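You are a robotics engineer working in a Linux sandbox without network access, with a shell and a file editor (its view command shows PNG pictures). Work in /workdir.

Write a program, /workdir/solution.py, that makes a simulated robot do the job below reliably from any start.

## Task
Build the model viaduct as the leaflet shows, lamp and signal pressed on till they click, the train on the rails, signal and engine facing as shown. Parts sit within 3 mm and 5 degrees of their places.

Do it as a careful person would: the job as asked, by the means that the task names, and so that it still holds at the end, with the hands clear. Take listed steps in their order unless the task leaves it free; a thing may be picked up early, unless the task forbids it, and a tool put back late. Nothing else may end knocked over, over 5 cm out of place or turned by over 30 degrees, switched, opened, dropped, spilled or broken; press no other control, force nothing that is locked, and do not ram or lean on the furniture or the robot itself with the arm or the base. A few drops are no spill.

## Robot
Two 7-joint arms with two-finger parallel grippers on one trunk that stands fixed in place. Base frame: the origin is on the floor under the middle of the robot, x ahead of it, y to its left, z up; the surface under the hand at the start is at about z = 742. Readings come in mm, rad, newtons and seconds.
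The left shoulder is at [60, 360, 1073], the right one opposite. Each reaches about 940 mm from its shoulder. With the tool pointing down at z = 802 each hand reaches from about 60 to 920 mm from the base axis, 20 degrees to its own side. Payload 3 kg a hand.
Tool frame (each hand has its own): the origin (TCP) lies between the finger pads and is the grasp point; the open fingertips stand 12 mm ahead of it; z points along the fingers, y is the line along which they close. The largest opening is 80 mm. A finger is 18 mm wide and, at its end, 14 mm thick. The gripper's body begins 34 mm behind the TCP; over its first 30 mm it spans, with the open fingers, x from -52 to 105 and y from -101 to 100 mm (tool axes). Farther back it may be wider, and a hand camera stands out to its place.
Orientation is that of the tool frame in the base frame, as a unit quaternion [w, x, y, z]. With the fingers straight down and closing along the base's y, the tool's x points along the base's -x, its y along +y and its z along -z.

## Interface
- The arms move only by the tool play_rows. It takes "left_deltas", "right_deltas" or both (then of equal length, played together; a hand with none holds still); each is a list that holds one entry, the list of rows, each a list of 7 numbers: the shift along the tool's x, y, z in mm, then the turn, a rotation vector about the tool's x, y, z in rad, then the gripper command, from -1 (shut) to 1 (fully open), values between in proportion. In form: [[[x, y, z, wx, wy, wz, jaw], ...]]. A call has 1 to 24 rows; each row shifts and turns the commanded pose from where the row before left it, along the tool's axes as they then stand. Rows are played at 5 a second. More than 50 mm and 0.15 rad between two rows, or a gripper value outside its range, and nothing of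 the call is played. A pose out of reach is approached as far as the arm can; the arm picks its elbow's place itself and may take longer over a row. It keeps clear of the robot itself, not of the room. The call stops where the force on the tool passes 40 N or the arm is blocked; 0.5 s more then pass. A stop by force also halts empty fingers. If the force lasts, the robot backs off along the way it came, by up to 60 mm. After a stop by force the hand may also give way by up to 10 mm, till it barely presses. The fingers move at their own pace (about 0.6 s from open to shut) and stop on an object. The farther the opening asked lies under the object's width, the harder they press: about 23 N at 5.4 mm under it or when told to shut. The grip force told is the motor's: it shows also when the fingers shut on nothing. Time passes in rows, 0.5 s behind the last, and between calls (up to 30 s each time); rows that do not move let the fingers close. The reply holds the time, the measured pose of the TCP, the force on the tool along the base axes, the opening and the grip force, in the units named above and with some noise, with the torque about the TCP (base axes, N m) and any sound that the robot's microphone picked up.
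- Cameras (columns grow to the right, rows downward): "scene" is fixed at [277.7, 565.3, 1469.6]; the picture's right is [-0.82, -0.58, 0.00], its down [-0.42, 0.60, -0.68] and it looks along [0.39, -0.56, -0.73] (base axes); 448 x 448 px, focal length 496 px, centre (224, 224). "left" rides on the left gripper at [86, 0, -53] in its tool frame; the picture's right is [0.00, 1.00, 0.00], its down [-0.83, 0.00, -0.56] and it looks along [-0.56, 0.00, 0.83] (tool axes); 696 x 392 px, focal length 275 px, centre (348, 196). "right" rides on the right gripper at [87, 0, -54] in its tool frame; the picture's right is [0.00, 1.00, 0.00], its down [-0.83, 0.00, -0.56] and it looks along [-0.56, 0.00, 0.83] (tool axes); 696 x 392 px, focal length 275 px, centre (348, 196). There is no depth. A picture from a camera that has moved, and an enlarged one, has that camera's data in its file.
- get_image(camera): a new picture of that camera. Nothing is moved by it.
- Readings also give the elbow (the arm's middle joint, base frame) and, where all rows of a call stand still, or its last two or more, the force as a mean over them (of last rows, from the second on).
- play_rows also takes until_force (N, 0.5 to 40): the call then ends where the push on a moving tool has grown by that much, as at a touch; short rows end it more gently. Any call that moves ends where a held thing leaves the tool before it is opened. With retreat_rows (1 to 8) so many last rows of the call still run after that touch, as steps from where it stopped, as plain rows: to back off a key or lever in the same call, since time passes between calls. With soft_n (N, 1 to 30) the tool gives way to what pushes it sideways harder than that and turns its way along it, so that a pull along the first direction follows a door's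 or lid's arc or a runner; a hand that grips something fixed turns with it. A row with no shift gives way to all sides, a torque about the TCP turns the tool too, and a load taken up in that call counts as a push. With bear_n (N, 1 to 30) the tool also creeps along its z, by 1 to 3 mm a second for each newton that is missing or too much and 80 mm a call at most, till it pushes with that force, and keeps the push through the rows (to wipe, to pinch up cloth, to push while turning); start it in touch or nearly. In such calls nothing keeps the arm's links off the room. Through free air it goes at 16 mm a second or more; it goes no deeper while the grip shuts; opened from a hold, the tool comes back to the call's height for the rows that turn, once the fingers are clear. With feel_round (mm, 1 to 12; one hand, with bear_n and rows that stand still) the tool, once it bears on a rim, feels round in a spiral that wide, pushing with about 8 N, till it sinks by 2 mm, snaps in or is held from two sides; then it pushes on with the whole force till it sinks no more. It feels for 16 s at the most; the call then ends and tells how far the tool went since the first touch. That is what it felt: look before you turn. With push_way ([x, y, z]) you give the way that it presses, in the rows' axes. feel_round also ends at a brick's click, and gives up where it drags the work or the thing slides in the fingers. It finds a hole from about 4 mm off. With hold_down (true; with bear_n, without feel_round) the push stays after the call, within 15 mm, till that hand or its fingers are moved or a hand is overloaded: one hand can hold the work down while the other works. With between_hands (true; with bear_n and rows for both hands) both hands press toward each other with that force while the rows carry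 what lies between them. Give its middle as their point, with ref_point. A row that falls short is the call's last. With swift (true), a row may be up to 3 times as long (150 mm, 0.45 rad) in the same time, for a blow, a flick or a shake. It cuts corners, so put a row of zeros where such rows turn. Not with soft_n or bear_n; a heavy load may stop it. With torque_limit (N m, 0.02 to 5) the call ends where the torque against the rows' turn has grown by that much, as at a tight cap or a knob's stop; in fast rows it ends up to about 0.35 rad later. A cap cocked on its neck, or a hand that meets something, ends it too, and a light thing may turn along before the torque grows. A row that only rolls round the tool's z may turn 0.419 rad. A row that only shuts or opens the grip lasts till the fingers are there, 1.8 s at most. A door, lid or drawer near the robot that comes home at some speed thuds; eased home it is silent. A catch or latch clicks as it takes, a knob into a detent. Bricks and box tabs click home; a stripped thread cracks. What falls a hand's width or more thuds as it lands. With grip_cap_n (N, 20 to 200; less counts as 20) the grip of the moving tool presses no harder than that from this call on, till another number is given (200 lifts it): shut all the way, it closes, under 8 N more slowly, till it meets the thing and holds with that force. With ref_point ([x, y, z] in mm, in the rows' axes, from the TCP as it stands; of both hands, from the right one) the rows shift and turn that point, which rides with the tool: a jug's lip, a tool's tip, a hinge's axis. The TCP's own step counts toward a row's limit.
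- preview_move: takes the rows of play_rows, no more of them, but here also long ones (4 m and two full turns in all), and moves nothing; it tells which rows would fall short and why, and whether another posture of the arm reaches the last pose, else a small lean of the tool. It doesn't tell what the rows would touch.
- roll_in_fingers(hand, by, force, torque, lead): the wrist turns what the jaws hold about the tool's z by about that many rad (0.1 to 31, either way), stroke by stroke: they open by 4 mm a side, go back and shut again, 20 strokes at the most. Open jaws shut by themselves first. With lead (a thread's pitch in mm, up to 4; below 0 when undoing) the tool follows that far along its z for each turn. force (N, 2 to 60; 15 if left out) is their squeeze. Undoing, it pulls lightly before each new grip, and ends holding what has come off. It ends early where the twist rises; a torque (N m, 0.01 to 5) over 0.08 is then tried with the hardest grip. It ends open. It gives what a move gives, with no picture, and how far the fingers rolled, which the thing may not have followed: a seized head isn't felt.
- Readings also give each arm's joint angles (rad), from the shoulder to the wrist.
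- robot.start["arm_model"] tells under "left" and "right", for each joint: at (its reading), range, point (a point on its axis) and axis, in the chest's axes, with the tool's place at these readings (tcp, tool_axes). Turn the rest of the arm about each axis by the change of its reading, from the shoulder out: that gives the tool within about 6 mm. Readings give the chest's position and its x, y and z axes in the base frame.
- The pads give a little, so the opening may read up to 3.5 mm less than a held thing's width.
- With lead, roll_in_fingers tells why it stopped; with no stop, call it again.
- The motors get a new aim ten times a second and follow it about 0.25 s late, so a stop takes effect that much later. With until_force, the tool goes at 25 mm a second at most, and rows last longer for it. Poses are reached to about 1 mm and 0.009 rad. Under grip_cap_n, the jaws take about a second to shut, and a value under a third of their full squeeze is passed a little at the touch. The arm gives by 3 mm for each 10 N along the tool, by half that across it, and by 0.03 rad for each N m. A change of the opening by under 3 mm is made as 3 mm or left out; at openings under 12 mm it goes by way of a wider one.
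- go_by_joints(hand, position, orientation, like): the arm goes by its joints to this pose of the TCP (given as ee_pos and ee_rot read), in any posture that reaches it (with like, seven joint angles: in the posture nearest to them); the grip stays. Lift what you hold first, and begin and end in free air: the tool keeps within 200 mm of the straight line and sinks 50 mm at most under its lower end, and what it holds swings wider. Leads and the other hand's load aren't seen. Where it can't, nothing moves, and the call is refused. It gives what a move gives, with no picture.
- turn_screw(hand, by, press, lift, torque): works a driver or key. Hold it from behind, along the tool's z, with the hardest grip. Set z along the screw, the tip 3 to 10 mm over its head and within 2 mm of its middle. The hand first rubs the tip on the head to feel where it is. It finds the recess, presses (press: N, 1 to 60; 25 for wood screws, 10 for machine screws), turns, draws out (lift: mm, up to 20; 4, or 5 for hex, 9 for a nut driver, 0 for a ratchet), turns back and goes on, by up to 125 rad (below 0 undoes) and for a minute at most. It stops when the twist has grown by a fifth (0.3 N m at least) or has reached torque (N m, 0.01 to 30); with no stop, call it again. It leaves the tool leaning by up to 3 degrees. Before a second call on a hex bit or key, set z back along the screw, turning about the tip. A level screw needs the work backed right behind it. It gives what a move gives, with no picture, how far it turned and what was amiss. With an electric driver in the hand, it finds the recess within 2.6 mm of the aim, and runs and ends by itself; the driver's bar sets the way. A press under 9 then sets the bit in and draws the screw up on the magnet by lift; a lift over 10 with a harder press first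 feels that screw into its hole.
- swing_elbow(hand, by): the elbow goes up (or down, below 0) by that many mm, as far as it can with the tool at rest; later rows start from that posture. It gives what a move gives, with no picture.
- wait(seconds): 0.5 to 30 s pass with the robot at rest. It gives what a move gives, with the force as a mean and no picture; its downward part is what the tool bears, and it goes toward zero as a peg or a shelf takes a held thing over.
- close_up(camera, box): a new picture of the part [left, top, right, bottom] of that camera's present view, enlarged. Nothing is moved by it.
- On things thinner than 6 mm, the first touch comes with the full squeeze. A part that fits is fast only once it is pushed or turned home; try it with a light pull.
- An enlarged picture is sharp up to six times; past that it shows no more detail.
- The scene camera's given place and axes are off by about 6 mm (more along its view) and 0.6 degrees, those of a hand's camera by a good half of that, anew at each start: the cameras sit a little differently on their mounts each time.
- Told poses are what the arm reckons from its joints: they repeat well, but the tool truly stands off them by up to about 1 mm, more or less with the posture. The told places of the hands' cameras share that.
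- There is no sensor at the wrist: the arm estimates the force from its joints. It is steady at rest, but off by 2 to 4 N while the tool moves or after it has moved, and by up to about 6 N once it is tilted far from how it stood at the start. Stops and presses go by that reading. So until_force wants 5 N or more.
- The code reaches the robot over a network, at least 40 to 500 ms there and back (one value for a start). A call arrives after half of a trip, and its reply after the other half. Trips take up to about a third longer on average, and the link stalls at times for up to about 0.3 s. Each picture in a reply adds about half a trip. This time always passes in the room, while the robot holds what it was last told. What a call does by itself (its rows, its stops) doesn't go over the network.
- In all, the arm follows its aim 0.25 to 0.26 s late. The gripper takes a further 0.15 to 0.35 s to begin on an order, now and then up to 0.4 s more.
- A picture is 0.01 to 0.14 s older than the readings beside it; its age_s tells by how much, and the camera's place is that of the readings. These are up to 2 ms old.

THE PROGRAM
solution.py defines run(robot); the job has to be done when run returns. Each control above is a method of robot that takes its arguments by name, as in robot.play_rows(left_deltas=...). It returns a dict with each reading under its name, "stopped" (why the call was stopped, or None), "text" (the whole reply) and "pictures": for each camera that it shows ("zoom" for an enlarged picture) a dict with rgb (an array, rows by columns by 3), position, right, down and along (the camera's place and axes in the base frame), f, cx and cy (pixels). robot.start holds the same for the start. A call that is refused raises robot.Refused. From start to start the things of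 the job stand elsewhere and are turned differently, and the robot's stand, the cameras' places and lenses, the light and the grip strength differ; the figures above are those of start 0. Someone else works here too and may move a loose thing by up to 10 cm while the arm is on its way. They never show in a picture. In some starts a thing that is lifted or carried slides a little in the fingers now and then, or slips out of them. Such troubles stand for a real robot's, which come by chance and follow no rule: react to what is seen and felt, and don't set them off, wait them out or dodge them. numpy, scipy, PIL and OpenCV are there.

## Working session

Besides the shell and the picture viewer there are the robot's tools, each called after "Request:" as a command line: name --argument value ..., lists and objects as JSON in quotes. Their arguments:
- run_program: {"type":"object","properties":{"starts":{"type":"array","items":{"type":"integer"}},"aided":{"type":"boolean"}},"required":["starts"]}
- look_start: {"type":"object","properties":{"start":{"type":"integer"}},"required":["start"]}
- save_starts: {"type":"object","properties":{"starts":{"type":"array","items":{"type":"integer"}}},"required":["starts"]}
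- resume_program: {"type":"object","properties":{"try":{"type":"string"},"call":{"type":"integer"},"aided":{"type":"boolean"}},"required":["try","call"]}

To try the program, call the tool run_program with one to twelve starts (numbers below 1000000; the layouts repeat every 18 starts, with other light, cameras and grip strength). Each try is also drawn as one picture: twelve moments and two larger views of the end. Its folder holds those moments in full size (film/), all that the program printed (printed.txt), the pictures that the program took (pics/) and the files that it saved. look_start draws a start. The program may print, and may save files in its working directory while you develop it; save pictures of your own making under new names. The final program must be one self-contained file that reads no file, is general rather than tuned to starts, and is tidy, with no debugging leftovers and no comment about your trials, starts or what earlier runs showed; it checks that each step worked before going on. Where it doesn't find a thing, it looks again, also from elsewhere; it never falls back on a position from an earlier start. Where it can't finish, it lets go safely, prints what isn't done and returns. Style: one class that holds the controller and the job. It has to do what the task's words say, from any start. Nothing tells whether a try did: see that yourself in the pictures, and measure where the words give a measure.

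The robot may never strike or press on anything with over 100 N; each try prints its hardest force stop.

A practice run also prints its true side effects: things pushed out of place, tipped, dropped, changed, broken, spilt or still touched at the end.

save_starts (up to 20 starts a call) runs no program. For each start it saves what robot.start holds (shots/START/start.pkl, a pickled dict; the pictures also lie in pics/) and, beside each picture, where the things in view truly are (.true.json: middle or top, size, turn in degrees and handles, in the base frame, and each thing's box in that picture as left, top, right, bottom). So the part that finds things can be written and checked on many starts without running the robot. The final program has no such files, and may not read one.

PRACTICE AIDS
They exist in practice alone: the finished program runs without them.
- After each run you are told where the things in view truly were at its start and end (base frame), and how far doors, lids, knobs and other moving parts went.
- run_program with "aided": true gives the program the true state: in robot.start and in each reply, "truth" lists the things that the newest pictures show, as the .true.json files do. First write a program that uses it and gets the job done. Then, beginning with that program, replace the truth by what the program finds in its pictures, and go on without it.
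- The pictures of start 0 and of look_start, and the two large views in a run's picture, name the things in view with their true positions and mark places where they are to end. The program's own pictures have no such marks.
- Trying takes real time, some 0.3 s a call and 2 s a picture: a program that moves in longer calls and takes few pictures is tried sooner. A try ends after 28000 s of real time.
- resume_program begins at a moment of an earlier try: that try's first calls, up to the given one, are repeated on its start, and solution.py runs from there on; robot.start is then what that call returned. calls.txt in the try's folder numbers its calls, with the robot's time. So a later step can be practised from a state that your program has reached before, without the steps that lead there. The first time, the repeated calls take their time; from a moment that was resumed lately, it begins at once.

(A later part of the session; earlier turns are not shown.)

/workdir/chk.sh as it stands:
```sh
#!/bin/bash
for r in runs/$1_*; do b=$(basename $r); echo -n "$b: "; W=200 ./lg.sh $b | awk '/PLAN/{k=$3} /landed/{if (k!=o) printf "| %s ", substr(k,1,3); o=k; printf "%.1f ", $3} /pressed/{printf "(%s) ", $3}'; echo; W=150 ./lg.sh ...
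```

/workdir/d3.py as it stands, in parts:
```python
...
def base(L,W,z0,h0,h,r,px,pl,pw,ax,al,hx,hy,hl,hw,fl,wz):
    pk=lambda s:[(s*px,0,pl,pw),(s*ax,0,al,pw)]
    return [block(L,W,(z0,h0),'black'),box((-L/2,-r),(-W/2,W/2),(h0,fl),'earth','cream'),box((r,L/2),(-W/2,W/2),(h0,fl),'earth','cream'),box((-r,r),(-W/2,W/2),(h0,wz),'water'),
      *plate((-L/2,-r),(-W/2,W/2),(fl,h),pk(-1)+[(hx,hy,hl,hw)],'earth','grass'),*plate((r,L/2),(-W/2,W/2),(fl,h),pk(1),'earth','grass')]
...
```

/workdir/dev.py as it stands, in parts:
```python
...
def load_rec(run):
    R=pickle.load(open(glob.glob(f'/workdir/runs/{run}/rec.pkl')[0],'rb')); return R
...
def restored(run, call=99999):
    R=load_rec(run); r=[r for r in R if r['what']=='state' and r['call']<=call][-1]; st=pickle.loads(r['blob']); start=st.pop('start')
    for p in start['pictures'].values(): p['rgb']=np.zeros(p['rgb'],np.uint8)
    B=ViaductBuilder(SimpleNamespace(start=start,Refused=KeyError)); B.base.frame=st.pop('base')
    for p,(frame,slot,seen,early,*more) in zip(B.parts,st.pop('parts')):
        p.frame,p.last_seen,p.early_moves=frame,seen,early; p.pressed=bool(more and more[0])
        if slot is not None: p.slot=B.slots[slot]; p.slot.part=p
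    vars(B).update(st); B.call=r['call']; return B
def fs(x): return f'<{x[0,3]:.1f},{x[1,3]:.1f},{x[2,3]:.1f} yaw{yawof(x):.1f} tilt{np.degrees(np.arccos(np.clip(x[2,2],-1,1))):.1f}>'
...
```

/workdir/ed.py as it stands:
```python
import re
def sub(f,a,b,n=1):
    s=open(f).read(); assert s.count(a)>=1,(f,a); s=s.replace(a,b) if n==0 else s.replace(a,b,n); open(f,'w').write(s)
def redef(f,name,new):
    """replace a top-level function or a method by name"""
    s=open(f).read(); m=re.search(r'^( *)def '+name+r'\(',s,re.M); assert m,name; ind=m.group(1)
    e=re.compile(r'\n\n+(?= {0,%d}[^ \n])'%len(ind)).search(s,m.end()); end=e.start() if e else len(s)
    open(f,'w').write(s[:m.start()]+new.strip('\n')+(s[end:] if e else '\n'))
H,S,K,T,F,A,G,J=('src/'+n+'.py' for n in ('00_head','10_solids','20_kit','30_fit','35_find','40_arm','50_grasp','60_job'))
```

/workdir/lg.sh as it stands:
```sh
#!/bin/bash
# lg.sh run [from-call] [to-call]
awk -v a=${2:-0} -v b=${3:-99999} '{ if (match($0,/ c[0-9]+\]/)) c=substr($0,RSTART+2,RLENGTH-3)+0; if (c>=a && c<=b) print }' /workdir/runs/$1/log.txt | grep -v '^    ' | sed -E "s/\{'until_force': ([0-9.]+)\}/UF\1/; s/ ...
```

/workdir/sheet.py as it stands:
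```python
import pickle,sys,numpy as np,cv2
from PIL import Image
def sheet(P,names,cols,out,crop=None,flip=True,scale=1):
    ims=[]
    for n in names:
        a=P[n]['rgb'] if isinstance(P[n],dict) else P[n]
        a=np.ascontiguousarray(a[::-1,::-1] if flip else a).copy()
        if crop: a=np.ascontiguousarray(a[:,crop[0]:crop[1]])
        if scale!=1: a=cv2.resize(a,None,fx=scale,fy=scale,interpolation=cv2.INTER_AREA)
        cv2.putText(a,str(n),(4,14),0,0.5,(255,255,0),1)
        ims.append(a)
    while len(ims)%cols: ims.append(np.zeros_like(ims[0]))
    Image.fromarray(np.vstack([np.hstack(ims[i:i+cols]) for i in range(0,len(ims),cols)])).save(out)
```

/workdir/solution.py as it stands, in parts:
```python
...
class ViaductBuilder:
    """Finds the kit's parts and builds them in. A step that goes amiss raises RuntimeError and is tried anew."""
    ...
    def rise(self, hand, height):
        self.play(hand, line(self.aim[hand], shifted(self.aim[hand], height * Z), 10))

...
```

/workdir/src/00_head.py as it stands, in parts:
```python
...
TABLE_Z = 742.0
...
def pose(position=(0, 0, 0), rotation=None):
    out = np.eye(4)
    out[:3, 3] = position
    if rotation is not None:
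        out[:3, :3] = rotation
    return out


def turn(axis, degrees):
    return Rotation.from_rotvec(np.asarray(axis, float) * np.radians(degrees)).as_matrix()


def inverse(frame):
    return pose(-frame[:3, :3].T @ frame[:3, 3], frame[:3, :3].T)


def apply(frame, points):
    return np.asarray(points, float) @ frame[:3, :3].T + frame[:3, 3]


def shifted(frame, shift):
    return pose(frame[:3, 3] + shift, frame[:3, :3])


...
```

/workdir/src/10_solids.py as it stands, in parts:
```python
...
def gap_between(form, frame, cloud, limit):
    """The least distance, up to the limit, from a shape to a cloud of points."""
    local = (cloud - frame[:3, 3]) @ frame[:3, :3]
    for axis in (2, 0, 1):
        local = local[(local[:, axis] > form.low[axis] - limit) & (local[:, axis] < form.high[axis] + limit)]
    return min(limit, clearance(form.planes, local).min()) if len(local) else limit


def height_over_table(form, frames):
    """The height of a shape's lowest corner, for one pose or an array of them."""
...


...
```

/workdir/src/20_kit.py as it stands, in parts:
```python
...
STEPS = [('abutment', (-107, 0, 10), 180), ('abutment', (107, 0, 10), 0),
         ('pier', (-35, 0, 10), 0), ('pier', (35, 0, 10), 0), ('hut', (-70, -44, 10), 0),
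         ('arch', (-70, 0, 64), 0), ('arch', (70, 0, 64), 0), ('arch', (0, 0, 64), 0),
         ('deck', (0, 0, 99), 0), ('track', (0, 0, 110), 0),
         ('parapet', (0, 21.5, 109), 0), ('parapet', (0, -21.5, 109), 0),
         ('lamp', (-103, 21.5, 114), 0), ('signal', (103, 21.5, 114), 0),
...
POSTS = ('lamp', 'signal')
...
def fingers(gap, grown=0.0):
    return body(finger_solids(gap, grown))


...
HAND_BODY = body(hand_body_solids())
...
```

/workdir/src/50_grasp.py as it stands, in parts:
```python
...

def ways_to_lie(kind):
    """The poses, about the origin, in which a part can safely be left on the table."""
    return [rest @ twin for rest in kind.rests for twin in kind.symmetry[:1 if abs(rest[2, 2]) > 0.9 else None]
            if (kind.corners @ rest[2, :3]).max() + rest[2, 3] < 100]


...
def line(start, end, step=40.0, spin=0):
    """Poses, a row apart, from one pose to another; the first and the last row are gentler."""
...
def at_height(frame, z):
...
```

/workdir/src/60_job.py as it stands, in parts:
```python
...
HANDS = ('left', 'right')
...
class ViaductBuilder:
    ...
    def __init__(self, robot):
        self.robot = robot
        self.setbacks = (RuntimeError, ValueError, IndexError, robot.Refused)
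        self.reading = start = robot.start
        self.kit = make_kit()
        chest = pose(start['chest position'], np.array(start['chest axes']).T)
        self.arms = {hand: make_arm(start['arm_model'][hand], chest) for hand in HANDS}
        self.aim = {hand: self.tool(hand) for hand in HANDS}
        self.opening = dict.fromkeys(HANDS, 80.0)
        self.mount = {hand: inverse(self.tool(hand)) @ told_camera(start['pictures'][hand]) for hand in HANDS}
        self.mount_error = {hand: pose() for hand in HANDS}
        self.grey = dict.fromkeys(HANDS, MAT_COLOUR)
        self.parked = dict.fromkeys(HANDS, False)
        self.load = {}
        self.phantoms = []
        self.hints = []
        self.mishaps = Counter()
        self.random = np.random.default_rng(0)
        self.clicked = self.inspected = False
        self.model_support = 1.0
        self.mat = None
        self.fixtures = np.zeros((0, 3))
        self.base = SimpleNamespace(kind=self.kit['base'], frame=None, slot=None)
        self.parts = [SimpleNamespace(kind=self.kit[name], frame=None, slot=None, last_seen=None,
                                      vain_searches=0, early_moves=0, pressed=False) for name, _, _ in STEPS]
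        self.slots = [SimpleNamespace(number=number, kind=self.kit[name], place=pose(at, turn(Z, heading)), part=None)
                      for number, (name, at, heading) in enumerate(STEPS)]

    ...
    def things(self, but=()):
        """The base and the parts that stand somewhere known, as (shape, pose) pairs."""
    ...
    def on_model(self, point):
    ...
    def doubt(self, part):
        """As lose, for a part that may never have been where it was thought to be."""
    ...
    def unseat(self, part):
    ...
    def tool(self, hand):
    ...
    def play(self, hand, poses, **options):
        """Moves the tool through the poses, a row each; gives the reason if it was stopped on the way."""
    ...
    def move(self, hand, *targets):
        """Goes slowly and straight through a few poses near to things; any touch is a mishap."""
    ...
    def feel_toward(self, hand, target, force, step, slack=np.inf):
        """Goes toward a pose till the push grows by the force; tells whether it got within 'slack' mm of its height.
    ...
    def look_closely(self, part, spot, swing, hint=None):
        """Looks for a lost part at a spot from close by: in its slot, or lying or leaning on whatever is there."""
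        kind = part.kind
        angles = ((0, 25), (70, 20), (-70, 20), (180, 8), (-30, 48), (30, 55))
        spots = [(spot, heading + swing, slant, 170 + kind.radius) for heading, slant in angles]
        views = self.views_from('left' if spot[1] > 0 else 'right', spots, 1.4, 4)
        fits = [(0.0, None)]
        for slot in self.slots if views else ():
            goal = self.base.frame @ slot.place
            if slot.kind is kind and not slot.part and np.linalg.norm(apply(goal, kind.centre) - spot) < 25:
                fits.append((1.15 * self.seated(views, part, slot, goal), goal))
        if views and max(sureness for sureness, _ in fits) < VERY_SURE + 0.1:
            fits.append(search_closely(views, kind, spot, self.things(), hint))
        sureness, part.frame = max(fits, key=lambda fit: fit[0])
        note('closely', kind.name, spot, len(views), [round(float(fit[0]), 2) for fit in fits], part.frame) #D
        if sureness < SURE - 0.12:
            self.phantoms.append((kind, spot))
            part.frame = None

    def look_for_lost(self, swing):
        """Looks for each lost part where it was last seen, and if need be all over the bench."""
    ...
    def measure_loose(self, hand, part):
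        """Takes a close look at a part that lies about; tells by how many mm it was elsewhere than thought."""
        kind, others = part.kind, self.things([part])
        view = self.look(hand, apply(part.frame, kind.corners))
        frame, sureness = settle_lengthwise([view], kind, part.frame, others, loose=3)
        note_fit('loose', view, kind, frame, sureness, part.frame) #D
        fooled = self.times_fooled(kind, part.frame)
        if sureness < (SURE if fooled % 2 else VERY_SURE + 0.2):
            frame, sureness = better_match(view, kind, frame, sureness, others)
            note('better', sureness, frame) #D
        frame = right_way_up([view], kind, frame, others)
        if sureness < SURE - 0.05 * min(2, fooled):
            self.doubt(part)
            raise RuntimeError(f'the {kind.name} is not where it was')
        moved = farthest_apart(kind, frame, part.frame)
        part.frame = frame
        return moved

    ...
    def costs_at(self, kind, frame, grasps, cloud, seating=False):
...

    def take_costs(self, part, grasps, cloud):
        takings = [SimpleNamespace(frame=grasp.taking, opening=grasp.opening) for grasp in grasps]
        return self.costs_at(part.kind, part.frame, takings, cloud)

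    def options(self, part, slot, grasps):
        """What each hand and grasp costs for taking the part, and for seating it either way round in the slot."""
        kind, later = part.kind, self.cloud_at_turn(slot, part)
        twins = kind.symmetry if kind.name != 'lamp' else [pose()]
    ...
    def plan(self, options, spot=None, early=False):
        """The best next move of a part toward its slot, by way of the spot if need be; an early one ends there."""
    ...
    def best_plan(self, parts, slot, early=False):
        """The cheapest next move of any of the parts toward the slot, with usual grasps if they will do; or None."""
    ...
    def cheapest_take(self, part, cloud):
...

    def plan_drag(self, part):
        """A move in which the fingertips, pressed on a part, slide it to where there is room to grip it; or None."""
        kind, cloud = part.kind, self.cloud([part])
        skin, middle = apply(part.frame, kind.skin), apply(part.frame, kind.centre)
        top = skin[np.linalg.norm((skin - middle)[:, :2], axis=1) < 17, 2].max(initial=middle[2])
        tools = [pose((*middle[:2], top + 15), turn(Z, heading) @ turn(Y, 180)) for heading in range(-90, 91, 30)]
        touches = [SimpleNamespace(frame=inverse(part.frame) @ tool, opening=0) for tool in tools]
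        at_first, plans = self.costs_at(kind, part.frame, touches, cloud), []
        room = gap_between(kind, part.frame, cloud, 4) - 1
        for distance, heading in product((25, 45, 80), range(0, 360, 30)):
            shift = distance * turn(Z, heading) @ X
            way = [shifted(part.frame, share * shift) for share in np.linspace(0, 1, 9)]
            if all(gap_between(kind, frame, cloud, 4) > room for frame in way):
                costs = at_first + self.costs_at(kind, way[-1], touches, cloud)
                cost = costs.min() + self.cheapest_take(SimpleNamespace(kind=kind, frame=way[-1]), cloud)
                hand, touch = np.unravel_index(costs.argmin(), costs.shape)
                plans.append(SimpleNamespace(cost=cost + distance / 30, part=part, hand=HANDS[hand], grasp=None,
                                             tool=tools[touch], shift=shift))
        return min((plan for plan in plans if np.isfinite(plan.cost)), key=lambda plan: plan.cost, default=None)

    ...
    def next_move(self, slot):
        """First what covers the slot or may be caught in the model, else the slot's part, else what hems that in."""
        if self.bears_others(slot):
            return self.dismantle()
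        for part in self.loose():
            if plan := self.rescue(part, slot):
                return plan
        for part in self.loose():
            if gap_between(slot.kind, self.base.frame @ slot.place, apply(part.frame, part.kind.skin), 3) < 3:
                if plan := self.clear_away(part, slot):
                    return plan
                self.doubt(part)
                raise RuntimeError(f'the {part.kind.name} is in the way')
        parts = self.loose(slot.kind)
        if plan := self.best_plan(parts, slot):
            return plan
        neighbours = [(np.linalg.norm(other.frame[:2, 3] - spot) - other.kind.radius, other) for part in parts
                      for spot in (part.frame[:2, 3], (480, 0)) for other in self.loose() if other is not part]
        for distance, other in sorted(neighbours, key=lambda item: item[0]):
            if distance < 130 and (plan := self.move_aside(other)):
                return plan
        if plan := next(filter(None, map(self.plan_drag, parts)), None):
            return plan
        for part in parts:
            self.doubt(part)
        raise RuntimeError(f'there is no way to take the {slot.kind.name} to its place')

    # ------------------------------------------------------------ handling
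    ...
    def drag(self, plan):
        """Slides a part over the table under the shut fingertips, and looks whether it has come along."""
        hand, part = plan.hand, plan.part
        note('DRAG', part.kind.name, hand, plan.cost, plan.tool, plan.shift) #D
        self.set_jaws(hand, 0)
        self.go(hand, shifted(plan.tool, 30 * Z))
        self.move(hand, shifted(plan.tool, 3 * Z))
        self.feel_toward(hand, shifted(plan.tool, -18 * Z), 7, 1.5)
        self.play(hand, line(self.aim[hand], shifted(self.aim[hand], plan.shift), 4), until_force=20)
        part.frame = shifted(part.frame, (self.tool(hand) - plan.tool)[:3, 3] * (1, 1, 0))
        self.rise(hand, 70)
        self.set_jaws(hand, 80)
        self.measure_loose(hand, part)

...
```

View /workdir/v/fit.png

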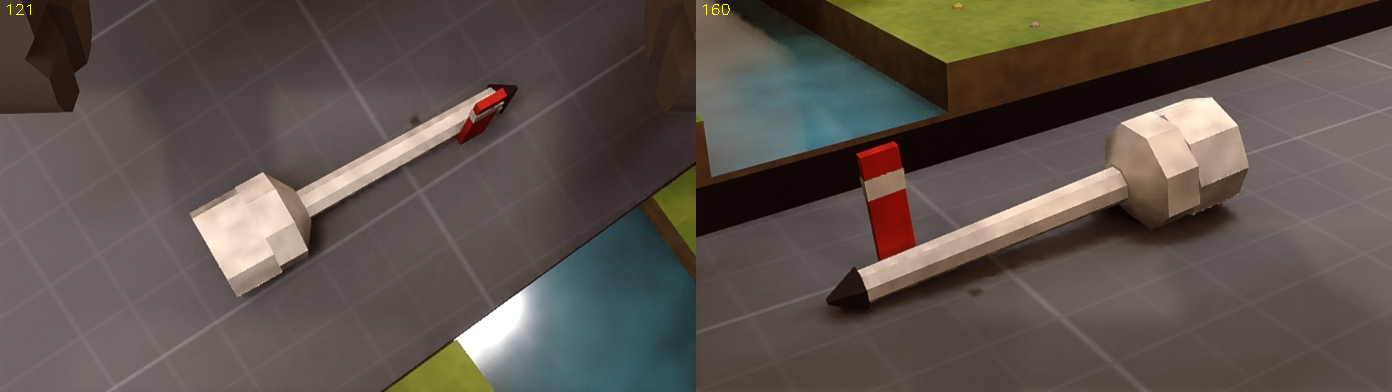

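```bash
cd /workdir && sed -n 1,32p src/20_kit.py | cut -c1-160; sed -n 168,203p src/20_kit.py; cat > d72.py <<'EOF'
from dev import *
R=load_rec('051_start109'); B=restored('051_start109',504); print(B.call)
sig=[p for p in B.parts if p.kind.name=='signal'][0]
for n,stop in ((121,(526.1,-94.5,764.4)),(129,(524.8,-95.4,762.8)),(160,(523.7,-93.6,763.2))):
    v=[r for r in R if r['what']=='view' and r['n']==n][0]; t=v['tool'].copy(); t[:3,3]=stop
    print(n,t[:3,:3].T.round(2).tolist())
    for k,T in B.things():
        c=apply(T,k.skin); a,b=gap_between(fingers(60),t,c,15),gap_between(HAND_BODY,t,c,15)
        if min(a,b)<15: print('  ',k.name,round(a,1),round(b,1))
    print('   table',height_over_table(fingers(60),t),height_over_table(HAND_BODY,t))
    P=apply(inverse(B.base.frame)@t,fingers(60).corners); print('   low corners in base frame',P[np.argsort(P[:,2])[:8]].round(1).tolist())
print(B.base.kind.low,B.base.kind.high)
EOF
python d72.py
```

```text
# ---------------------------------------------------------------- the kit
# Each part's origin is the middle of its underside; x runs along the viaduct and z up.

def base_solids():
    solids = [block(270, 120, (0, 7), 'black'), box((-18, 18), (-60, 60), (7, 8.2), 'water')]
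    for side in (-1, 1):
        xs = sorted((18 * side, 135 * side))
        pockets = [(35 * side, 0, 24.8, 40.8), (107 * side, 0, 28.8, 40.8)] + [(-70, -44, 30.8, 20.8)] * (side < 0)
        solids.append(box(xs, (-60, 60), (7, 10), 'earth', 'cream'))
        solids += plate(xs, (-60, 60), (10, 16), pockets, 'earth', 'grass')
    return solids


def pier_solids():
    return [block(24, 40, (0, 4.8), 'stone', chamfer=(1.2, 0)), block(19.8, 35.8, (4.8, 50), 'brick'),
            block(28, 44, (50, 54), 'stone', 'cream'),
            *plate((-14, 14), (-22, 22), (54, 59), [(0, 0, 20.8, 36.8)], 'stone')]


def abutment_solids():
    return [block(28, 40, (0, 4.6), 'stone', chamfer=(1.2, 0)), block(23.8, 35.8, (4.6, 50), 'brick'),
            box((-16, 14), (-22, 22), (50, 54), 'stone', 'pit'),
            *plate((-16, 14), (-22, 22), (54, 59), [(-6.9, 0, 11, 36.8)], 'stone'),
            block(13, 35.9, (59, 90), 'brick', at=(5.45, 0)),
            block(13, 35.9, (90, 94), 'stone', at=(5.45, 0), chamfer=(0, 1.2))]


def hut_solids():
    roof = [(x, y, z) for x in (-15.4, 15.4) for y, z in ((-10.8, 22.2), (10.8, 22.2), (0, 31.1))]
    return [block(30, 20, (0, 6), 'earth', chamfer=(1, 0)), block(29.6, 19.9, (6, 22.2), 'wall'),
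            block(5.4, 20.1, (6, 19), 'door'), solid(roof, 'wall', 'slate')]

TRAIN = ('wagon', 'engine')


# ---------------------------------------------------------------- the hand, in the tool frame

def finger_solids(gap, grown=0.0):
    """Pad, slanting shank and root of both fingers."""
    sections = [(9, [(12, 0, 14.5), (-8, 0, 15.5)]), (10, [(-6, 8, 14.5), (-23, 17, 26.5)]),
                (10.5, [(-23, 10.5, 26.5), (-36, 10.5, 26.5)])]
    return [solid([(a * (half + grown), side * (gap / 2 + y), z + grown * (z > 0)) for a in (-1, 1)
                   for z, inner, outer in levels for y in (inner - grown, outer + grown)], 'black')
            for side in (-1, 1) for half, levels in sections]


def hand_body_solids():
    """Palm, the box on its back, the camera on its stalk, and the wrist."""
    camera = [(75, -66), (92, -48), (113, -62), (97, -84), (30, -98), (30, -85)]
    return [solid([(a * x, b * y, z) for x, y, z in ((20, 101, -34), (32, 104, -102))
                   for a in (-1, 1) for b in (-1, 1)], 'white'),
            box((-52, -20), (-17, 17), (-84, -44), 'black'),
            solid([(x, y, z) for x, z in camera for y in (-16, 16)], 'black'),
            lathe([(52, -270), (50, -100)], 'white'), box((0, 80), (-80, 80), (-160, -110), 'white')]


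@cache
def fingers(gap, grown=0.0):
    return body(finger_solids(gap, grown))


@cache
def hand_skin(gap):
    return np.vstack([shape(hand_body_solids(), 12).skin, shape(finger_solids(gap), 6).skin])


HAND_BODY = body(hand_body_solids())
LENS = np.array([86.0, 0.0, -53.0])
504
121 [[0.69, -0.43, 0.59], [-0.53, -0.84, 0.01], [0.49, -0.32, -0.81]]
   base -0.5 15
   hut 15 10.2
   deck 15 14.8
   parapet 15 14.2
   signal 4.0 15
   table 7.175832996878626 27.32763658824331
   low corners in base frame [[-29.8, -69.2, 5.9], [-18.1, -77.8, 5.9], [30.4, -113.1, 6.0], [42.1, -121.6, 6.0], [-21.3, -57.5, 16.5], [-9.6, -66.0, 16.5], [38.9, -101.4, 16.6], [50.6, -109.9, 16.6]]
129 [[0.68, -0.43, 0.6], [-0.54, -0.84, 0.0], [0.5, -0.32, -0.8]]
   base -0.3 15
   hut 15 9.6
   signal 3.4 15
   table 5.745476389276746 25.019739569977332
   low corners in base frame [[42.9, -122.8, 4.2], [31.2, -114.3, 4.2], [-17.2, -78.9, 4.4], [-29.0, -70.4, 4.4], [51.4, -111.2, 15.0], [39.7, -102.7, 15.1], [-8.7, -67.3, 15.2], [-20.4, -58.8, 15.2]]
160 [[-0.69, 0.45, -0.56], [0.55, 0.83, -0.0], [0.47, -0.31, -0.83]]
   base 0.2 15
   hut 15 9.5
   signal 4.5 15
   table 6.008785417519334 8.635027114919694
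   low corners in base frame [[-30.6, -71.2, 4.7], [-19.1, -80.0, 4.7], [28.7, -116.3, 4.8], [40.2, -125.0, 4.8], [-21.7, -59.4, 14.9], [-10.1, -68.1, 14.9], [37.6, -104.5, 15.0], [49.2, -113.2, 15.0]]
[-135.  -60.    0.] [135.  60.  16.]
```

```bash
cd /workdir && cat > e88.py <<'EOF'
from ed import *
sub(J,'''        self.feel_toward(hand, shifted(plan.tool, -18 * Z), 7, 1.5)
        self.play(hand, line(self.aim[hand], shifted(self.aim[hand], plan.shift), 4), until_force=20)
''','''        self.feel_toward(hand, shifted(plan.tool, -18 * Z), 7, 1.5)
        pressing = at_height(plan.tool, self.tool(hand)[2, 3] - 4.5)
        self.play(hand, [pressing, *line(pressing, shifted(pressing, plan.shift), 4)], until_force=25)
''')
redef(J,'take_costs','''    def take_costs(self, part, grasps, cloud):
        """Where the fingers have bumped on their way to the part, they give its surroundings a wider berth."""
        takings = [SimpleNamespace(frame=grasp.taking, opening=grasp.opening) for grasp in grasps]
        near = cloud[(np.linalg.norm(cloud - part.frame[:3, 3], axis=1) < 150) & (part.berth > 0)]
        cloud = np.vstack([cloud, *(near + part.berth * way for way in (X, -X, Y, -Y, Z))])
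        return self.costs_at(part.kind, part.frame, takings, cloud)
''')
sub(J,'vain_searches=0, early_moves=0, pressed=False) for name, _, _ in STEPS]','vain_searches=0, early_moves=0, berth=0.0, pressed=False)\n                      for name, _, _ in STEPS]')
sub(J,'SimpleNamespace(kind=kind, frame=way[-1])','SimpleNamespace(kind=kind, frame=way[-1], berth=0)')
sub(J,'''            self.doubt(part)
            raise RuntimeError(f'the fingers met something on''','''            part.berth += 1.5
            self.doubt(part)
            raise RuntimeError(f'the fingers met something on''')
sub(J,'''        part.frame = None
        return plan
''','''        part.frame, part.berth = None, 0.0
        return plan
''')
sub(J,'''        for part in parts:
            self.doubt(part)
        raise RuntimeError(f'there is no way''','''        for part in parts:
            part.berth = 0.0
            self.doubt(part)
        raise RuntimeError(f'there is no way''')
EOF
python e88.py; W=170 ./lg.sh 051_start110 | grep -E 'PLAN parapet|landed|miss |load .* parapet|MISHAP|site' | sed -n '/PLAN parapet/,$p' | cut -c1-130 | head -70; python build.py resume 051_start109 455
```

```text
[c323] PLAN parapet right cost 3.90 w 8.20 lean 0 0 from <686.1,-303.2,741.1 yaw84.6 tilt0.2> to slot
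[c332] load v92 parapet 0.79 <708.2,-114.8,881.1 yaw89.5 tilt0.3> d [ 0.4 0.3 -0. ] [-0.1 -0.1 -0.1]
[c332] site v92 asm 0.92 <743.3,-64.4,742.4 yaw-90.0 tilt0.1> d [0. 0.2 0.1] [ 0.2 -0.1 0.1]
[c335] load v93 parapet 0.89 <764.1,-64.8,862.5 yaw89.5 tilt0.2> d [-0.1 -0.2 0.1] [-0.3 0.1 0. ]
[c335] site v93 asm 0.90 <743.6,-64.4,742.3 yaw-90.1 tilt0.3> d [0.2 0.2 0.1] [ 0.2 -0.3 0.1]
[c335] miss [1.1 0.4 0.4]
[c338] landed 0.55
[c342] landed 1.64
[c346] landed 0.45
[c350] landed 1.35
[c354] landed 0.65
[c358] landed 1.15
[c362] landed 1.44
[c366] landed 0.86
[c370] landed 0.45
[c374] landed 1.15
[c378] landed 0.35
[c382] landed 0.46
[c386] landed 0.45
[c390] landed 0.65
[c394] landed 1.44
[c398] landed 1.06
[c402] landed 2.95
[c406] landed 2.84
[c410] landed 3.05
[c414] landed 2.85
[c418] landed 3.05
[c422] landed 2.95
[c426] landed 2.94
[c430] landed 2.86
[c433] load v94 parapet 0.94 <763.8,-64.5,862.1 yaw89.9 tilt0.4> d [0. 0.2 0.1] [ 0.1 -0. -0.1]
[c433] site v94 asm 0.81 <744.4,-64.6,740.9 yaw-90.2 tilt0.3> d [ 0.4 0.2 -0. ] [ 0.1 -0.5 0.1]
[c433] miss [1.8 0.3 1.6]
[c436] landed 1.41
[c440] landed 2.40
[c444] landed 1.51
[c448] landed 2.02
[c452] landed 1.60
[c456] landed 1.61
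[c460] landed 2.09
[c464] landed 2.12
[c468] landed 1.51
[c472] landed 4.00
[c476] landed 3.40
[c480] landed 2.89
[c484] landed 1.40
[c487] PLAN parapet right cost 3.90 w 8.20 lean 1 0 from <652.1,-337.5,741.5 yaw90.6 tilt0.7> to slot
[c495] load v97 parapet 0.95 <666.6,-114.4,880.4 yaw89.8 tilt0.5> d [ 0.2 0.3 -0. ] [ 0.1 0.2 -0.1]
[c495] site v97 asm 0.84 <743.2,-65.0,742.6 yaw-90.3 tilt0.4> d [-0.3 0.3 0.2] [0.2 0.2 0.1]
[c498] load v98 parapet 0.92 <721.5,-65.2,862.3 yaw89.8 tilt0.6> d [-0. -0. 0.1] [ 0. -0. -0.]
[c498] site v98 asm 0.82 <742.7,-65.0,742.5 yaw-90.2 tilt0.7> d [-0.3 0.3 0.1] [0.2 0.3 0.1]
[c498] miss [1. 0.6 0.5]
[c501] landed -1.02
[c505] landed 0.97
[c509] landed -1.02
[c513] site v99 asm 0.89 <743.0,-65.0,742.7 yaw-90.2 tilt0.6> d [-0. -0. 0.1] [ 0.1 -0. 0. ]
[c558] site v110 asm 0.81 <742.0,-64.0,741.7 yaw-90.2 tilt0.5> d [-0.1 0.2 -0. ] [-0.1 0.1 -0. ]
[c561] site v111 asm 0.73 <742.0,-63.8,741.7 yaw-90.2 tilt0.5> d [0. 0.1 0. ] [0. 0. 0.1]
[c561] miss [0.8 0.4 0.1]
[c563] landed 1.54
[c608] site v120 asm 0.86 <743.7,-64.2,742.2 yaw-90.0 tilt0.7> d [-0. 0.2 0.1] [ 0.2 -0.2 0.2]
[c611] site v121 asm 0.84 <743.7,-64.0,741.5 yaw-89.9 tilt0.6> d [-0.1 0.3 0.2] [ 0.3 -0.2 0.2]
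[c611] miss [1.6 0.8 0.8]
[c613] landed 1.49
[c642] site v128 asm 0.83 <744.3,-65.1,742.0 yaw-89.9 tilt0.9> d [ 0.1 -0.2 -0. ] [ 0. -0.1 0.1]
[c645] site v129 asm 0.79 <743.8,-65.5,742.6 yaw-90.1 tilt0.9> d [-0. -0.2 0.1] [-0.1 -0. 0. ]
[c645] miss [0.7 1.1 0.8]
[c647] landed -0.19
[c660] site v133 asm 0.87 <743.7,-64.2,742.2 yaw-89.8 tilt0.5> d [ 0.1 0.1 -0.1] [0.1 0. 0. ]
[c663] site v134 asm 0.82 <743.2,-64.5,742.5 yaw-89.9 tilt0.4> d [-0.1 0. 0.1] [0. 0. 0.1]
resume at call 455
2771 lines
```

Request:
resume_program --try "051_start109" --call 455

```text
start 109: the program ran to its end; ended at 1786 s after 267 calls; force stops 0; side effects: none; picture: runs/052_start109/film.png
truly, at the start (base frame, mm): scenic river base middle [620.0, -82.0, 750.0], turned -86.0 degrees; tall brick abutment middle [733.0, 180.0, 789.0], turned -156.0 degrees; brick pier middle [729.0, 275.0, 771.0], turned 61.0 degrees; long brick parapet middle [565.0, -341.0, 751.0], turned -89.0 degrees; tall brick abutment middle [659.0, 207.0, 789.0], turned -148.0 degrees; brick pier middle [624.0, 104.0, 771.0], turned 24.0 degrees; long brick parapet middle [629.0, -335.0, 751.0], turned -85.0 degrees; brick arch middle [473.0, 259.0, 761.0], turned -29.0 degrees; brick arch middle [488.0, 166.0, 762.0], turned 42.0 degrees; brick arch middle [587.0, 210.0, 762.0], turned -86.0 degrees; viaduct deck middle [463.0, -63.0, 752.0], turned -68.0 degrees; railway track middle [514.0, -323.0, 748.0], turned -85.0 degrees; model steam engine middle [710.0, -389.0, 762.0], turned -139.0 degrees; model coal wagon middle [688.0, -317.0, 756.0], turned -170.0 degrees; model lineside hut middle [734.0, 35.0, 757.0], turned -25.0 degrees; model lamp post middle [781.0, -419.0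, 748.0], turned -71.0 degrees
truly, at the end (base frame, mm): scenic river base middle [620.0, -82.0, 750.0], turned -86.0 degrees; tall brick abutment middle [614.0, 24.0, 799.0], turned 93.0 degrees; brick pier middle [618.0, -47.0, 781.0], turned -86.0 degrees; long brick parapet middle [600.0, -84.0, 860.0], turned -86.0 degrees; tall brick abutment middle [627.0, -188.0, 799.0], turned -86.0 degrees; brick pier middle [623.0, -117.0, 781.0], turned 94.0 degrees; long brick parapet middle [643.0, -81.0, 860.0], turned -86.0 degrees; brick arch middle [621.0, -82.0, 826.0], turned -86.0 degrees; brick arch middle [625.0, -152.0, 826.0], turned -86.0 degrees; brick arch middle [616.0, -12.0, 826.0], turned -86.0 degrees; viaduct deck middle [621.0, -83.0, 852.0], turned -86.0 degrees; railway track middle [621.0, -83.0, 858.0], turned -86.0 degrees; model steam engine middle [624.0, -118.0, 881.0], turned -86.0 degrees; model coal wagon middle [619.0, -47.0, 875.0], turned -86.0 degrees; model lineside hut middle [572.0, -15.0, 767.0], turned -87.0 degrees; model lamp post middle [636.0, 21.0, 881.0], turned 94.0 degrees
```

```bash
cd /workdir; ./chk.sh 052 | cut -c1-200; W=170 ./lg.sh 052_start109 | grep -E 'DRAG|PLAN|loose' ; W=170 ./lg.sh 052_start109 455 466 | grep -vE 'review|built'
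```

```text
052_start109: | sig 2.4 (True) | wag -0.1 | eng -0.6 
[c465] MISHAP the signal is not where it was
[c553] MISHAP the wagon slipped out of the fingers
[c583] closely wagon [ 464.5 -189.1 755.4] 4 [0.0, 0.55] <465.1,-190.6,741.9 yaw138.3 tilt4.7>
[c601] closely engine [ 711.1 -388.5 762.3] 4 [0.0, 0.59] <710.9,-389.1,742.5 yaw-139.5 tilt0.6>
[c613] MISHAP the wagon slipped out of the fingers
[c644] closely wagon [ 459.3 -185.5 755. ] 4 [0.0, 0.61] <459.5,-186.7,742.5 yaw137.7 tilt3.6>
[c656] closely engine [ 548.4 -164. 777.3] 4 [0.0, 0.05] <549.7,-127.4,777.3 yaw-92.6 tilt179.1>
[c674] closely engine [ 710.9 -388.8 762.3] 4 [0.0, 0.67] <711.0,-389.2,742.8 yaw-139.6 tilt0.5>
[c455] DRAG signal left 5.40 <534.1,-100.8,777.2 yaw180.0 tilt180.0> [-80. 0. 0.]
[c465] loose v0 signal 0.01 <452.6,-130.6,750.6 yaw-103.3 tilt94.6> d [ 3.8 -2.3 -0. ] [-0.2 0.5 -4.5]
[c473] PLAN signal left cost 48.93 w 4.60 lean 17 17 from <517.6,-130.5,751.9 yaw-1.0 tilt97.0> to <481.7,163.4,750.7 yaw-61.0 tilt97.0>
[c478] loose v4 signal 0.99 <516.8,-128.8,751.8 yaw-0.9 tilt97.1> d [-0.9 1.7 -0.1] [-0. 1. 0.2]
[c491] PLAN signal left cost 22.10 w 4.60 lean 31 66 from <481.6,163.2,750.7 yaw-61.0 tilt96.9> to <432.8,0.0,740.0 yaw0.0 tilt0.0>
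[c497] loose v8 signal 0.38 <480.5,163.4,750.9 yaw-61.1 tilt96.8> d [-1. 0.1 0.3] [ 0.3 0.1 -0.1]
[c497] PLAN signal left cost 20.80 w 4.60 lean 31 66 from <480.7,163.5,751.0 yaw-145.2 tilt96.6> to <430.9,3.2,740.0 yaw60.0 tilt0.0>
[c499] loose v9 signal 0.97 <481.0,163.7,751.2 yaw-145.7 tilt96.6> d [0.2 0.2 0.2] [ 0.1 -0. -0. ]
[c511] PLAN signal right cost 2.28 w 4.60 lean 15 15 from <431.0,3.0,740.0 yaw59.9 tilt0.1> to slot
[c517] loose v12 signal 0.95 <432.8,3.1,740.3 yaw59.0 tilt0.3> d [1.8 0.3 0.4] [-0.4 0.1 -0.9]
[c544] PLAN wagon right cost 0.27 w 23.90 lean 2 1 from <689.0,-317.2,742.8 yaw9.8 tilt1.9> to slot
[c548] loose v20 wagon 0.90 <688.2,-316.8,741.8 yaw10.2 tilt1.5> d [-1.1 -0. -0.9] [ 1.8 -1.1 0.4]
[c601] PLAN wagon left cost 0.12 w 23.90 lean 5 1 from <465.1,-190.6,741.9 yaw138.3 tilt4.7> to slot
[c609] loose v39 wagon 0.93 <464.9,-189.8,741.2 yaw138.9 tilt6.4> d [-0.7 1. -0.8] [-0.5 -2.2 0.7]
[c674] PLAN wagon right cost 0.48 w 23.90 lean 4 1 from <459.5,-186.7,742.5 yaw137.7 tilt3.6> to slot
[c677] loose v62 wagon 0.84 <460.2,-187.1,741.1 yaw137.6 tilt3.0> d [ 0.6 -0.6 -1.5] [ 0.8 -0.1 -0. ]
[c693] PLAN engine right cost 0.32 w 24.20 lean 0 0 from <711.0,-389.2,742.8 yaw-139.6 tilt0.5> to slot
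[c695] loose v67 engine 0.79 <710.4,-389.6,742.9 yaw-139.7 tilt0.8> d [-0.4 -0.3 0.1] [-0.2 0.7 -0. ]
[c455] state 111
[c455] DRAG signal left 5.40 <534.1,-100.8,777.2 yaw180.0 tilt180.0> [-80. 0. 0.]
[c456] play l 1 t=972 [ 379.4 479.6 1059.5] err [-0.3 -0.3 -0.2] 0.16 F [2.9, 1.3, 1.5] gap 0.00 el 1370 
[c457] play r 24 t=977 [ 424.8 -344.8 996. ] err [-1. -0.1 0.5] 0.51 F [3.0, 2.9, 1.6] gap 63.20 el 1383 
[c458] play r 13 t=980 [ 379.7 -479.6 1060.1] err [-0.3 0.4 0.1] 0.50 F [1.2, 1.3, -1.2] gap 63.20 el 1373 
[c459] play l 21 t=985 [ 536.6 -100.1 807. ] err [ 2.5 0.7 -0.2] 0.11 F [0.0, -2.2, 1.0] gap 0.00 el 1257 
[c460] play l 6 UF10 t=987 [ 535.4 -101. 780.6] err [ 1.3 -0.2 0.4] 0.23 F [1.1, 0.5, 0.2] gap 0.00 el 1243 
[c461] play l 17 UF7 t=991 [ 535.7 -100.6 766.9] err [1.6 0.2 0. ] 0.23 F [1.3, -1.0, 1.5] gap 0.00 el 1234 STOP16
[c462] play l 24 UF25 t=996 [ 455.1 -101.1 762.1] err [ 1. -0.3 -0.3] 0.16 F [1.5, -0.8, -0.5] gap 0.00 el 1265 
[c463] play l 10 t=999 [ 454.2 -100.3 832. ] err [ 0.1 0.5 -0.4] 0.16 F [-1.6, 0.3, -2.4] gap 0.00 el 1302 
[c464] play l 1 t=1001 [ 454.2 -100.2 832.2] err [ 0.1 0.4 -0. ] 0.11 F [-1.0, -0.1, -0.4] gap 79.50 el 1302 
[c465] loose v0 signal 0.01 <452.6,-130.6,750.6 yaw-103.3 tilt94.6> d [ 3.8 -2.3 -0. ] [-0.2 0.5 -4.5]
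[c465] better 0.01 <452.6,-130.6,750.6 yaw-103.3 tilt94.6>
[c465] MISHAP the signal is not where it was
[c466] play l 7 t=1004 [ 454.2 -100.7 877.4] err [ 0.1 -0.3 0.2] 0.11 F [0.5, 1.0, 0.5] gap 79.50 el 1323 
[c466] state 126
```

```bash
cd /workdir && cat > t_near.py <<'EOF'
from dev import *
run,seed,n=sys.argv[1],int(sys.argv[2]),int(sys.argv[3]); rng=np.random.default_rng(seed)
res=Counter()
for trial in range(n):
    B=restored(run); B.mishaps=Counter()
    k=int(rng.choice([0,2,4,5,7,8,8,9,10,11,12,13,13,14,15])); slot=B.slots[k]; part=slot.part
    for s in B.slots[k:]:
        p=s.part; B.unseat(p); p.frame=None; p.pressed=False
    kind=part.kind; cloud=B.cloud()
    rests=[r for r in kind.rests]
    for _ in range(5000):
        rest=rests[rng.integers(len(rests))] if rng.random()<.6 else rests[0]
        if kind.name in POSTS: rest=pose((0,0,8.2),turn(Y,95.5)@turn(Z,rng.choice([0,90,180,45,135])))
        if (kind.corners@rest[2,:3]).max()+rest[2,3]>100: continue
        xy=apply(B.base.frame,(rng.uniform(-230,230),rng.uniform(-150,150),0))
        T=pose((*xy[:2],TABLE_Z),turn(Z,rng.uniform(0,360)))@rest; T=shifted(T,-height_over_table(kind,T)*Z)
        if B.on_model(apply(T,kind.centre)): continue
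        g=gap_between(kind,T,cloud,25)
        if 1<g<18 and gap_between(kind,T,B.fixtures,5)>=5: break
    part.frame=T; t=time.time()
    p=B.best_plan([part],slot); how='grip'
    if p is None: p=B.plan_drag(part); how='drag' if p else 'NONE'
    res[how]+=1
    if how!='grip' or p.cost>45: print(how,k,kind.name,'gap %.0f'%g,fs(inverse(B.base.frame)@T),'at',apply(T,kind.centre).round(),p and round(p.cost,1),getattr(p,'shift',''),'%.0fs'%(time.time()-t),flush=True)
print(res)
EOF
export OMP_NUM_THREADS=1 OPENBLAS_NUM_THREADS=1; (timeout 560 python t_near.py 051_start108 1 60 > o1.txt 2>&1 &  timeout 560 python t_near.py 051_start110 2 60 > o2.txt 2>&1; wait); cat o1.txt o2.txt
```

```text
NONE 13 signal gap 4 <-73.9,112.4,7.2 yaw61.6 tilt95.2> at [732.  71. 751.] None  5s
grip 13 signal gap 14 <87.1,-84.5,8.0 yaw-48.0 tilt95.2> at [544. -79. 751.] 45.6  34s
NONE 12 lamp gap 8 <41.0,116.4,7.7 yaw6.6 tilt95.3> at [735. -59. 749.] None  5s
NONE 13 signal gap 8 <48.4,-87.1,19.0 yaw17.5 tilt95.8> at [563. -91. 755.] None  6s
NONE 13 signal gap 5 <76.8,106.2,7.2 yaw-147.7 tilt95.6> at [775. -84. 751.] None  3s
NONE 13 signal gap 7 <42.5,100.2,6.9 yaw164.0 tilt95.8> at [769. -71. 748.] None  2s
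drag 13 signal gap 8 <89.2,-117.8,7.8 yaw-142.4 tilt95.6> at [ 650. -140.  748.] 2.2 [-25.   0.   0.] 6s
NONE 13 signal gap 4 <-42.6,-91.1,19.5 yaw148.3 tilt95.5> at [666.   2. 755.] None  6s
NONE 9 track gap 14 <-3.1,124.1,-1.2 yaw-4.8 tilt0.3> at [868. -61. 748.] None  9s
NONE 4 hut gap 8 <-121.9,138.7,23.1 yaw-47.7 tilt140.2> at [876.  65. 754.] None  6s
grip 7 arch gap 12 <-127.9,118.3,39.2 yaw18.7 tilt179.7> at [862.  64. 762.] 46.1  45s
NONE 13 signal gap 2 <-86.9,67.5,7.5 yaw-55.1 tilt95.6> at [833.  40. 751.] None  2s
NONE 5 arch gap 8 <-60.9,117.0,-1.0 yaw-152.5 tilt0.3> at [861.  -3. 762.] None  15s
NONE 8 deck gap 5 <-83.3,123.0,28.1 yaw162.6 tilt89.7> at [856.  22. 771.] None  10s
NONE 12 lamp gap 9 <51.8,101.4,7.8 yaw152.4 tilt95.5> at [ 833. -137.  749.] None  4s
NONE 12 lamp gap 3 <74.9,77.6,7.8 yaw-83.8 tilt95.3> at [ 817. -115.  749.] None  3s
NONE 12 lamp gap 7 <-186.9,113.4,8.5 yaw-54.1 tilt95.6> at [876. 138. 749.] None  3s
NONE 13 signal gap 16 <83.3,137.6,15.8 yaw80.1 tilt95.7> at [ 877. -175.  754.] None  3s
NONE 13 signal gap 12 <-65.4,96.8,7.8 yaw87.0 tilt95.6> at [834. -26. 751.] None  3s
NONE 7 arch gap 7 <-35.4,98.8,17.0 yaw-42.3 tilt90.3> at [857. -42. 760.] None  14s
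NONE 13 signal gap 13 <-6.2,78.6,18.5 yaw165.4 tilt95.4> at [828. -31. 755.] None  3s
```

```bash
cd /workdir && cat > e89.py <<'EOF'
from ed import *
redef(J,'plan_drag','''    def plan_drag(self, part):
        """A move in which the fingertips, pressed on a part, slide it to where there is room to grip it; or None."""
        kind, cloud = part.kind, self.cloud([part])
        touches = touches_on(kind, part.frame)
        at_first = self.costs_at(kind, part.frame, touches, cloud).min(0)
        touches = [touches[i] for i in np.argsort(at_first)[:10] if np.isfinite(at_first[i])]
        room, plans = gap_between(kind, part.frame, cloud, 4) - 1, []
        for distance, heading in product((25, 45, 80, 130, 200), range(0, 360, 15)):
            shift = distance * turn(Z, heading) @ X
            way = [shifted(part.frame, share * shift) for share in np.linspace(0, 1, 17)]
            if touches and all(gap_between(kind, frame, cloud, 4) > room for frame in way):
                cost = self.cheapest_take(SimpleNamespace(kind=kind, frame=way[-1], berth=0), cloud) + distance / 30
                if cost < min((plan.cost for plan in plans), default=np.inf):
                    costs = cost + np.max([self.costs_at(kind, frame, touches, cloud) for frame in way[::4]], axis=0)
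                    hand, touch = np.unravel_index(costs.argmin(), costs.shape)
                    plans.append(SimpleNamespace(cost=costs.min(), part=part, hand=HANDS[hand], grasp=None,
                                                 tool=part.frame @ touches[touch].frame, shift=shift))
        return min((plan for plan in plans if np.isfinite(plan.cost)), key=lambda plan: plan.cost, default=None)
''')
sub(G,'''def ways_to_lie(kind):
''','''def touches_on(kind, frame):
    """Poses of the shut fingers, given like grasps, just over the middle of a part that has the given pose."""
    skin, middle = apply(frame, kind.skin), apply(frame, kind.centre)
    top = skin[np.linalg.norm((skin - middle)[:, :2], axis=1) < 17, 2].max(initial=middle[2])
    tools = [pose((*middle[:2], top + 6), turn(Z, heading) @ turn(Y, 180 + lean)) @ pose(-12 * Z)
             for heading in range(0, 360, 15) for lean in (0, -15, 15, -30, 30)]
    return [SimpleNamespace(frame=inverse(frame) @ tool, opening=0) for tool in tools]


def ways_to_lie(kind):
''')
sub(J,'''        self.move(hand, shifted(plan.tool, 3 * Z))
        self.feel_toward(hand, shifted(plan.tool, -18 * Z), 7, 1.5)
''','''        self.move(hand, plan.tool)
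        self.feel_toward(hand, shifted(plan.tool, -21 * Z), 7, 1.5)
''')
EOF
python e89.py; export OMP_NUM_THREADS=1 OPENBLAS_NUM_THREADS=1; sed -i 's/rng.choice(\[0,90,180,45,135\])/rng.choice([-90,180,45,135,0])/' t_near.py; (timeout 560 python t_near.py 051_start108 1 60 > o1.txt 2>&1 &  timeout 560 python t_near.py 051_start110 2 60 > o2.txt 2>&1; wait); cat o1.txt o2.txt
```

```text
drag 13 signal gap 3 <-73.9,112.4,7.2 yaw151.1 tilt95.2> at [730.  67. 748.] 6.8 [  0. 130.   0.] 10s
drag 12 lamp gap 8 <41.0,116.4,7.7 yaw-3.9 tilt95.3> at [735. -59. 749.] 4.5 [  6.47 -24.15   0.  ] 12s
drag 13 signal gap 8 <48.4,-87.2,8.1 yaw111.4 tilt95.8> at [561. -92. 751.] 3.2 [-80.   0.   0.] 15s
drag 13 signal gap 6 <76.8,106.3,15.9 yaw-158.9 tilt95.6> at [775. -84. 754.] 3.0 [ -0. -45.   0.] 6s
drag 13 signal gap 11 <42.5,100.3,18.2 yaw72.8 tilt95.8> at [770. -67. 755.] 4.1 [  6.47 -24.15   0.  ] 5s
grip 13 signal gap 1 <-57.5,-67.7,7.9 yaw-113.9 tilt95.6> at [568.  15. 748.] 47.3  44s
drag 13 signal gap 1 <-187.7,30.1,8.5 yaw87.9 tilt95.6> at [767.  96. 751.] 2.4 [17.68 17.68  0.  ] 8s
drag 13 signal gap 6 <82.8,104.8,16.0 yaw46.5 tilt95.5> at [ 830. -167.  754.] 6.2 [  -0. -130.    0.] 9s
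NONE 9 track gap 14 <-3.1,124.1,-1.2 yaw-4.8 tilt0.3> at [868. -61. 748.] None  7s
drag 4 hut gap 8 <-121.9,138.7,23.1 yaw-47.7 tilt140.2> at [876.  65. 754.] 6.6 [ 0. 80.  0.] 8s
grip 7 arch gap 12 <-127.9,118.3,39.2 yaw18.7 tilt179.7> at [862.  64. 762.] 46.1  47s
NONE 13 signal gap 2 <-86.9,67.5,7.5 yaw38.1 tilt95.6> at [831.  42. 748.] None  0s
drag 5 arch gap 8 <-60.9,117.0,-1.0 yaw-152.5 tilt0.3> at [861.  -3. 762.] 7.8 [ -0. -45.   0.] 18s
NONE 8 deck gap 5 <-83.3,123.0,28.1 yaw162.6 tilt89.7> at [856.  22. 771.] None  11s
NONE 12 lamp gap 9 <51.8,101.4,7.8 yaw-121.0 tilt95.5> at [ 833. -137.  749.] None  0s
NONE 12 lamp gap 3 <74.9,77.6,7.8 yaw9.0 tilt95.3> at [ 817. -115.  749.] None  1s
drag 12 lamp gap 7 <-186.9,113.4,8.5 yaw39.1 tilt95.6> at [876. 138. 749.] 3.9 [-69.28  40.     0.  ] 8s
drag 13 signal gap 14 <83.3,137.5,6.7 yaw178.6 tilt95.7> at [ 880. -176.  751.] 6.7 [ -33.65 -125.57    0.  ] 8s
NONE 13 signal gap 14 <-65.4,96.8,16.5 yaw75.8 tilt95.6> at [834. -26. 754.] None  0s
NONE 7 arch gap 7 <-35.4,98.8,17.0 yaw-42.3 tilt90.3> at [857. -42. 760.] None  13s
```

```bash
cd /workdir && python reflow.py; cat > stop.txt <<'EOF'

_take = ViaductBuilder.take
def _take_once(self, plan):
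    _take(self, plan); self.rise(plan.hand, 25); raise KeyError('taken')
ViaductBuilder.take = _take_once
EOF
python build.py resume 051_start109 455; cat stop.txt >> solution.py
```

```text
resume at call 455
2779 lines
```

Request:
resume_program --try "051_start109" --call 455

```text
start 109: the program ran to its end; ended at 1406 s after 109 calls; force stops 0; side effects: via signal is still touched; picture: runs/053_start109/film.png
truly, at the start (base frame, mm): scenic river base middle [620.0, -82.0, 750.0], turned -86.0 degrees; tall brick abutment middle [733.0, 180.0, 789.0], turned -156.0 degrees; brick pier middle [729.0, 275.0, 771.0], turned 61.0 degrees; long brick parapet middle [565.0, -341.0, 751.0], turned -89.0 degrees; tall brick abutment middle [659.0, 207.0, 789.0], turned -148.0 degrees; brick pier middle [624.0, 104.0, 771.0], turned 24.0 degrees; long brick parapet middle [629.0, -335.0, 751.0], turned -85.0 degrees; brick arch middle [473.0, 259.0, 761.0], turned -29.0 degrees; brick arch middle [488.0, 166.0, 762.0], turned 42.0 degrees; brick arch middle [587.0, 210.0, 762.0], turned -86.0 degrees; viaduct deck middle [463.0, -63.0, 752.0], turned -68.0 degrees; railway track middle [514.0, -323.0, 748.0], turned -85.0 degrees; model steam engine middle [710.0, -389.0, 762.0], turned -139.0 degrees; model coal wagon middle [688.0, -317.0, 756.0], turned -170.0 degrees; model lineside hut middle [734.0, 35.0, 757.0], turned -25.0 degrees; model lamp post middle [781.0, -419.0, 748.0], turned -71.0 degrees
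truly, at the end (base frame, mm): scenic river base middle [620.0, -82.0, 750.0], turned -86.0 degrees; tall brick abutment middle [614.0, 24.0, 799.0], turned 93.0 degrees; brick pier middle [618.0, -47.0, 781.0], turned -86.0 degrees; long brick parapet middle [600.0, -84.0, 860.0], turned -86.0 degrees; tall brick abutment middle [627.0, -188.0, 799.0], turned -86.0 degrees; brick pier middle [623.0, -117.0, 781.0], turned 93.0 degrees; long brick parapet middle [643.0, -80.0, 860.0], turned -86.0 degrees; brick arch middle [621.0, -82.0, 826.0], turned -86.0 degrees; brick arch middle [625.0, -152.0, 826.0], turned -86.0 degrees; brick arch middle [616.0, -12.0, 826.0], turned -86.0 degrees; viaduct deck middle [621.0, -82.0, 852.0], turned -86.0 degrees; railway track middle [622.0, -82.0, 858.0], turned -86.0 degrees; model steam engine middle [710.0, -389.0, 762.0], turned -139.0 degrees; model coal wagon middle [688.0, -317.0, 756.0], turned -170.0 degrees; model lineside hut middle [572.0, -15.0, 767.0], turned -87.0 degrees; model lamp post middle [636.0, 22.0, 881.0], turned 94.0 degrees
CRASH ^^^^^^^^^^^^^^^^^
  File "solution.py", line 2614, in advance
    plan = self.take(plan)
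  File "solution.py", line 2783, in _take_once
    _take(self, plan); self.rise(plan.hand, 25); raise KeyError('taken')
                                                 ^^^^^^^^^^^^^^^^^^^^^^^
KeyError: 'taken'
```

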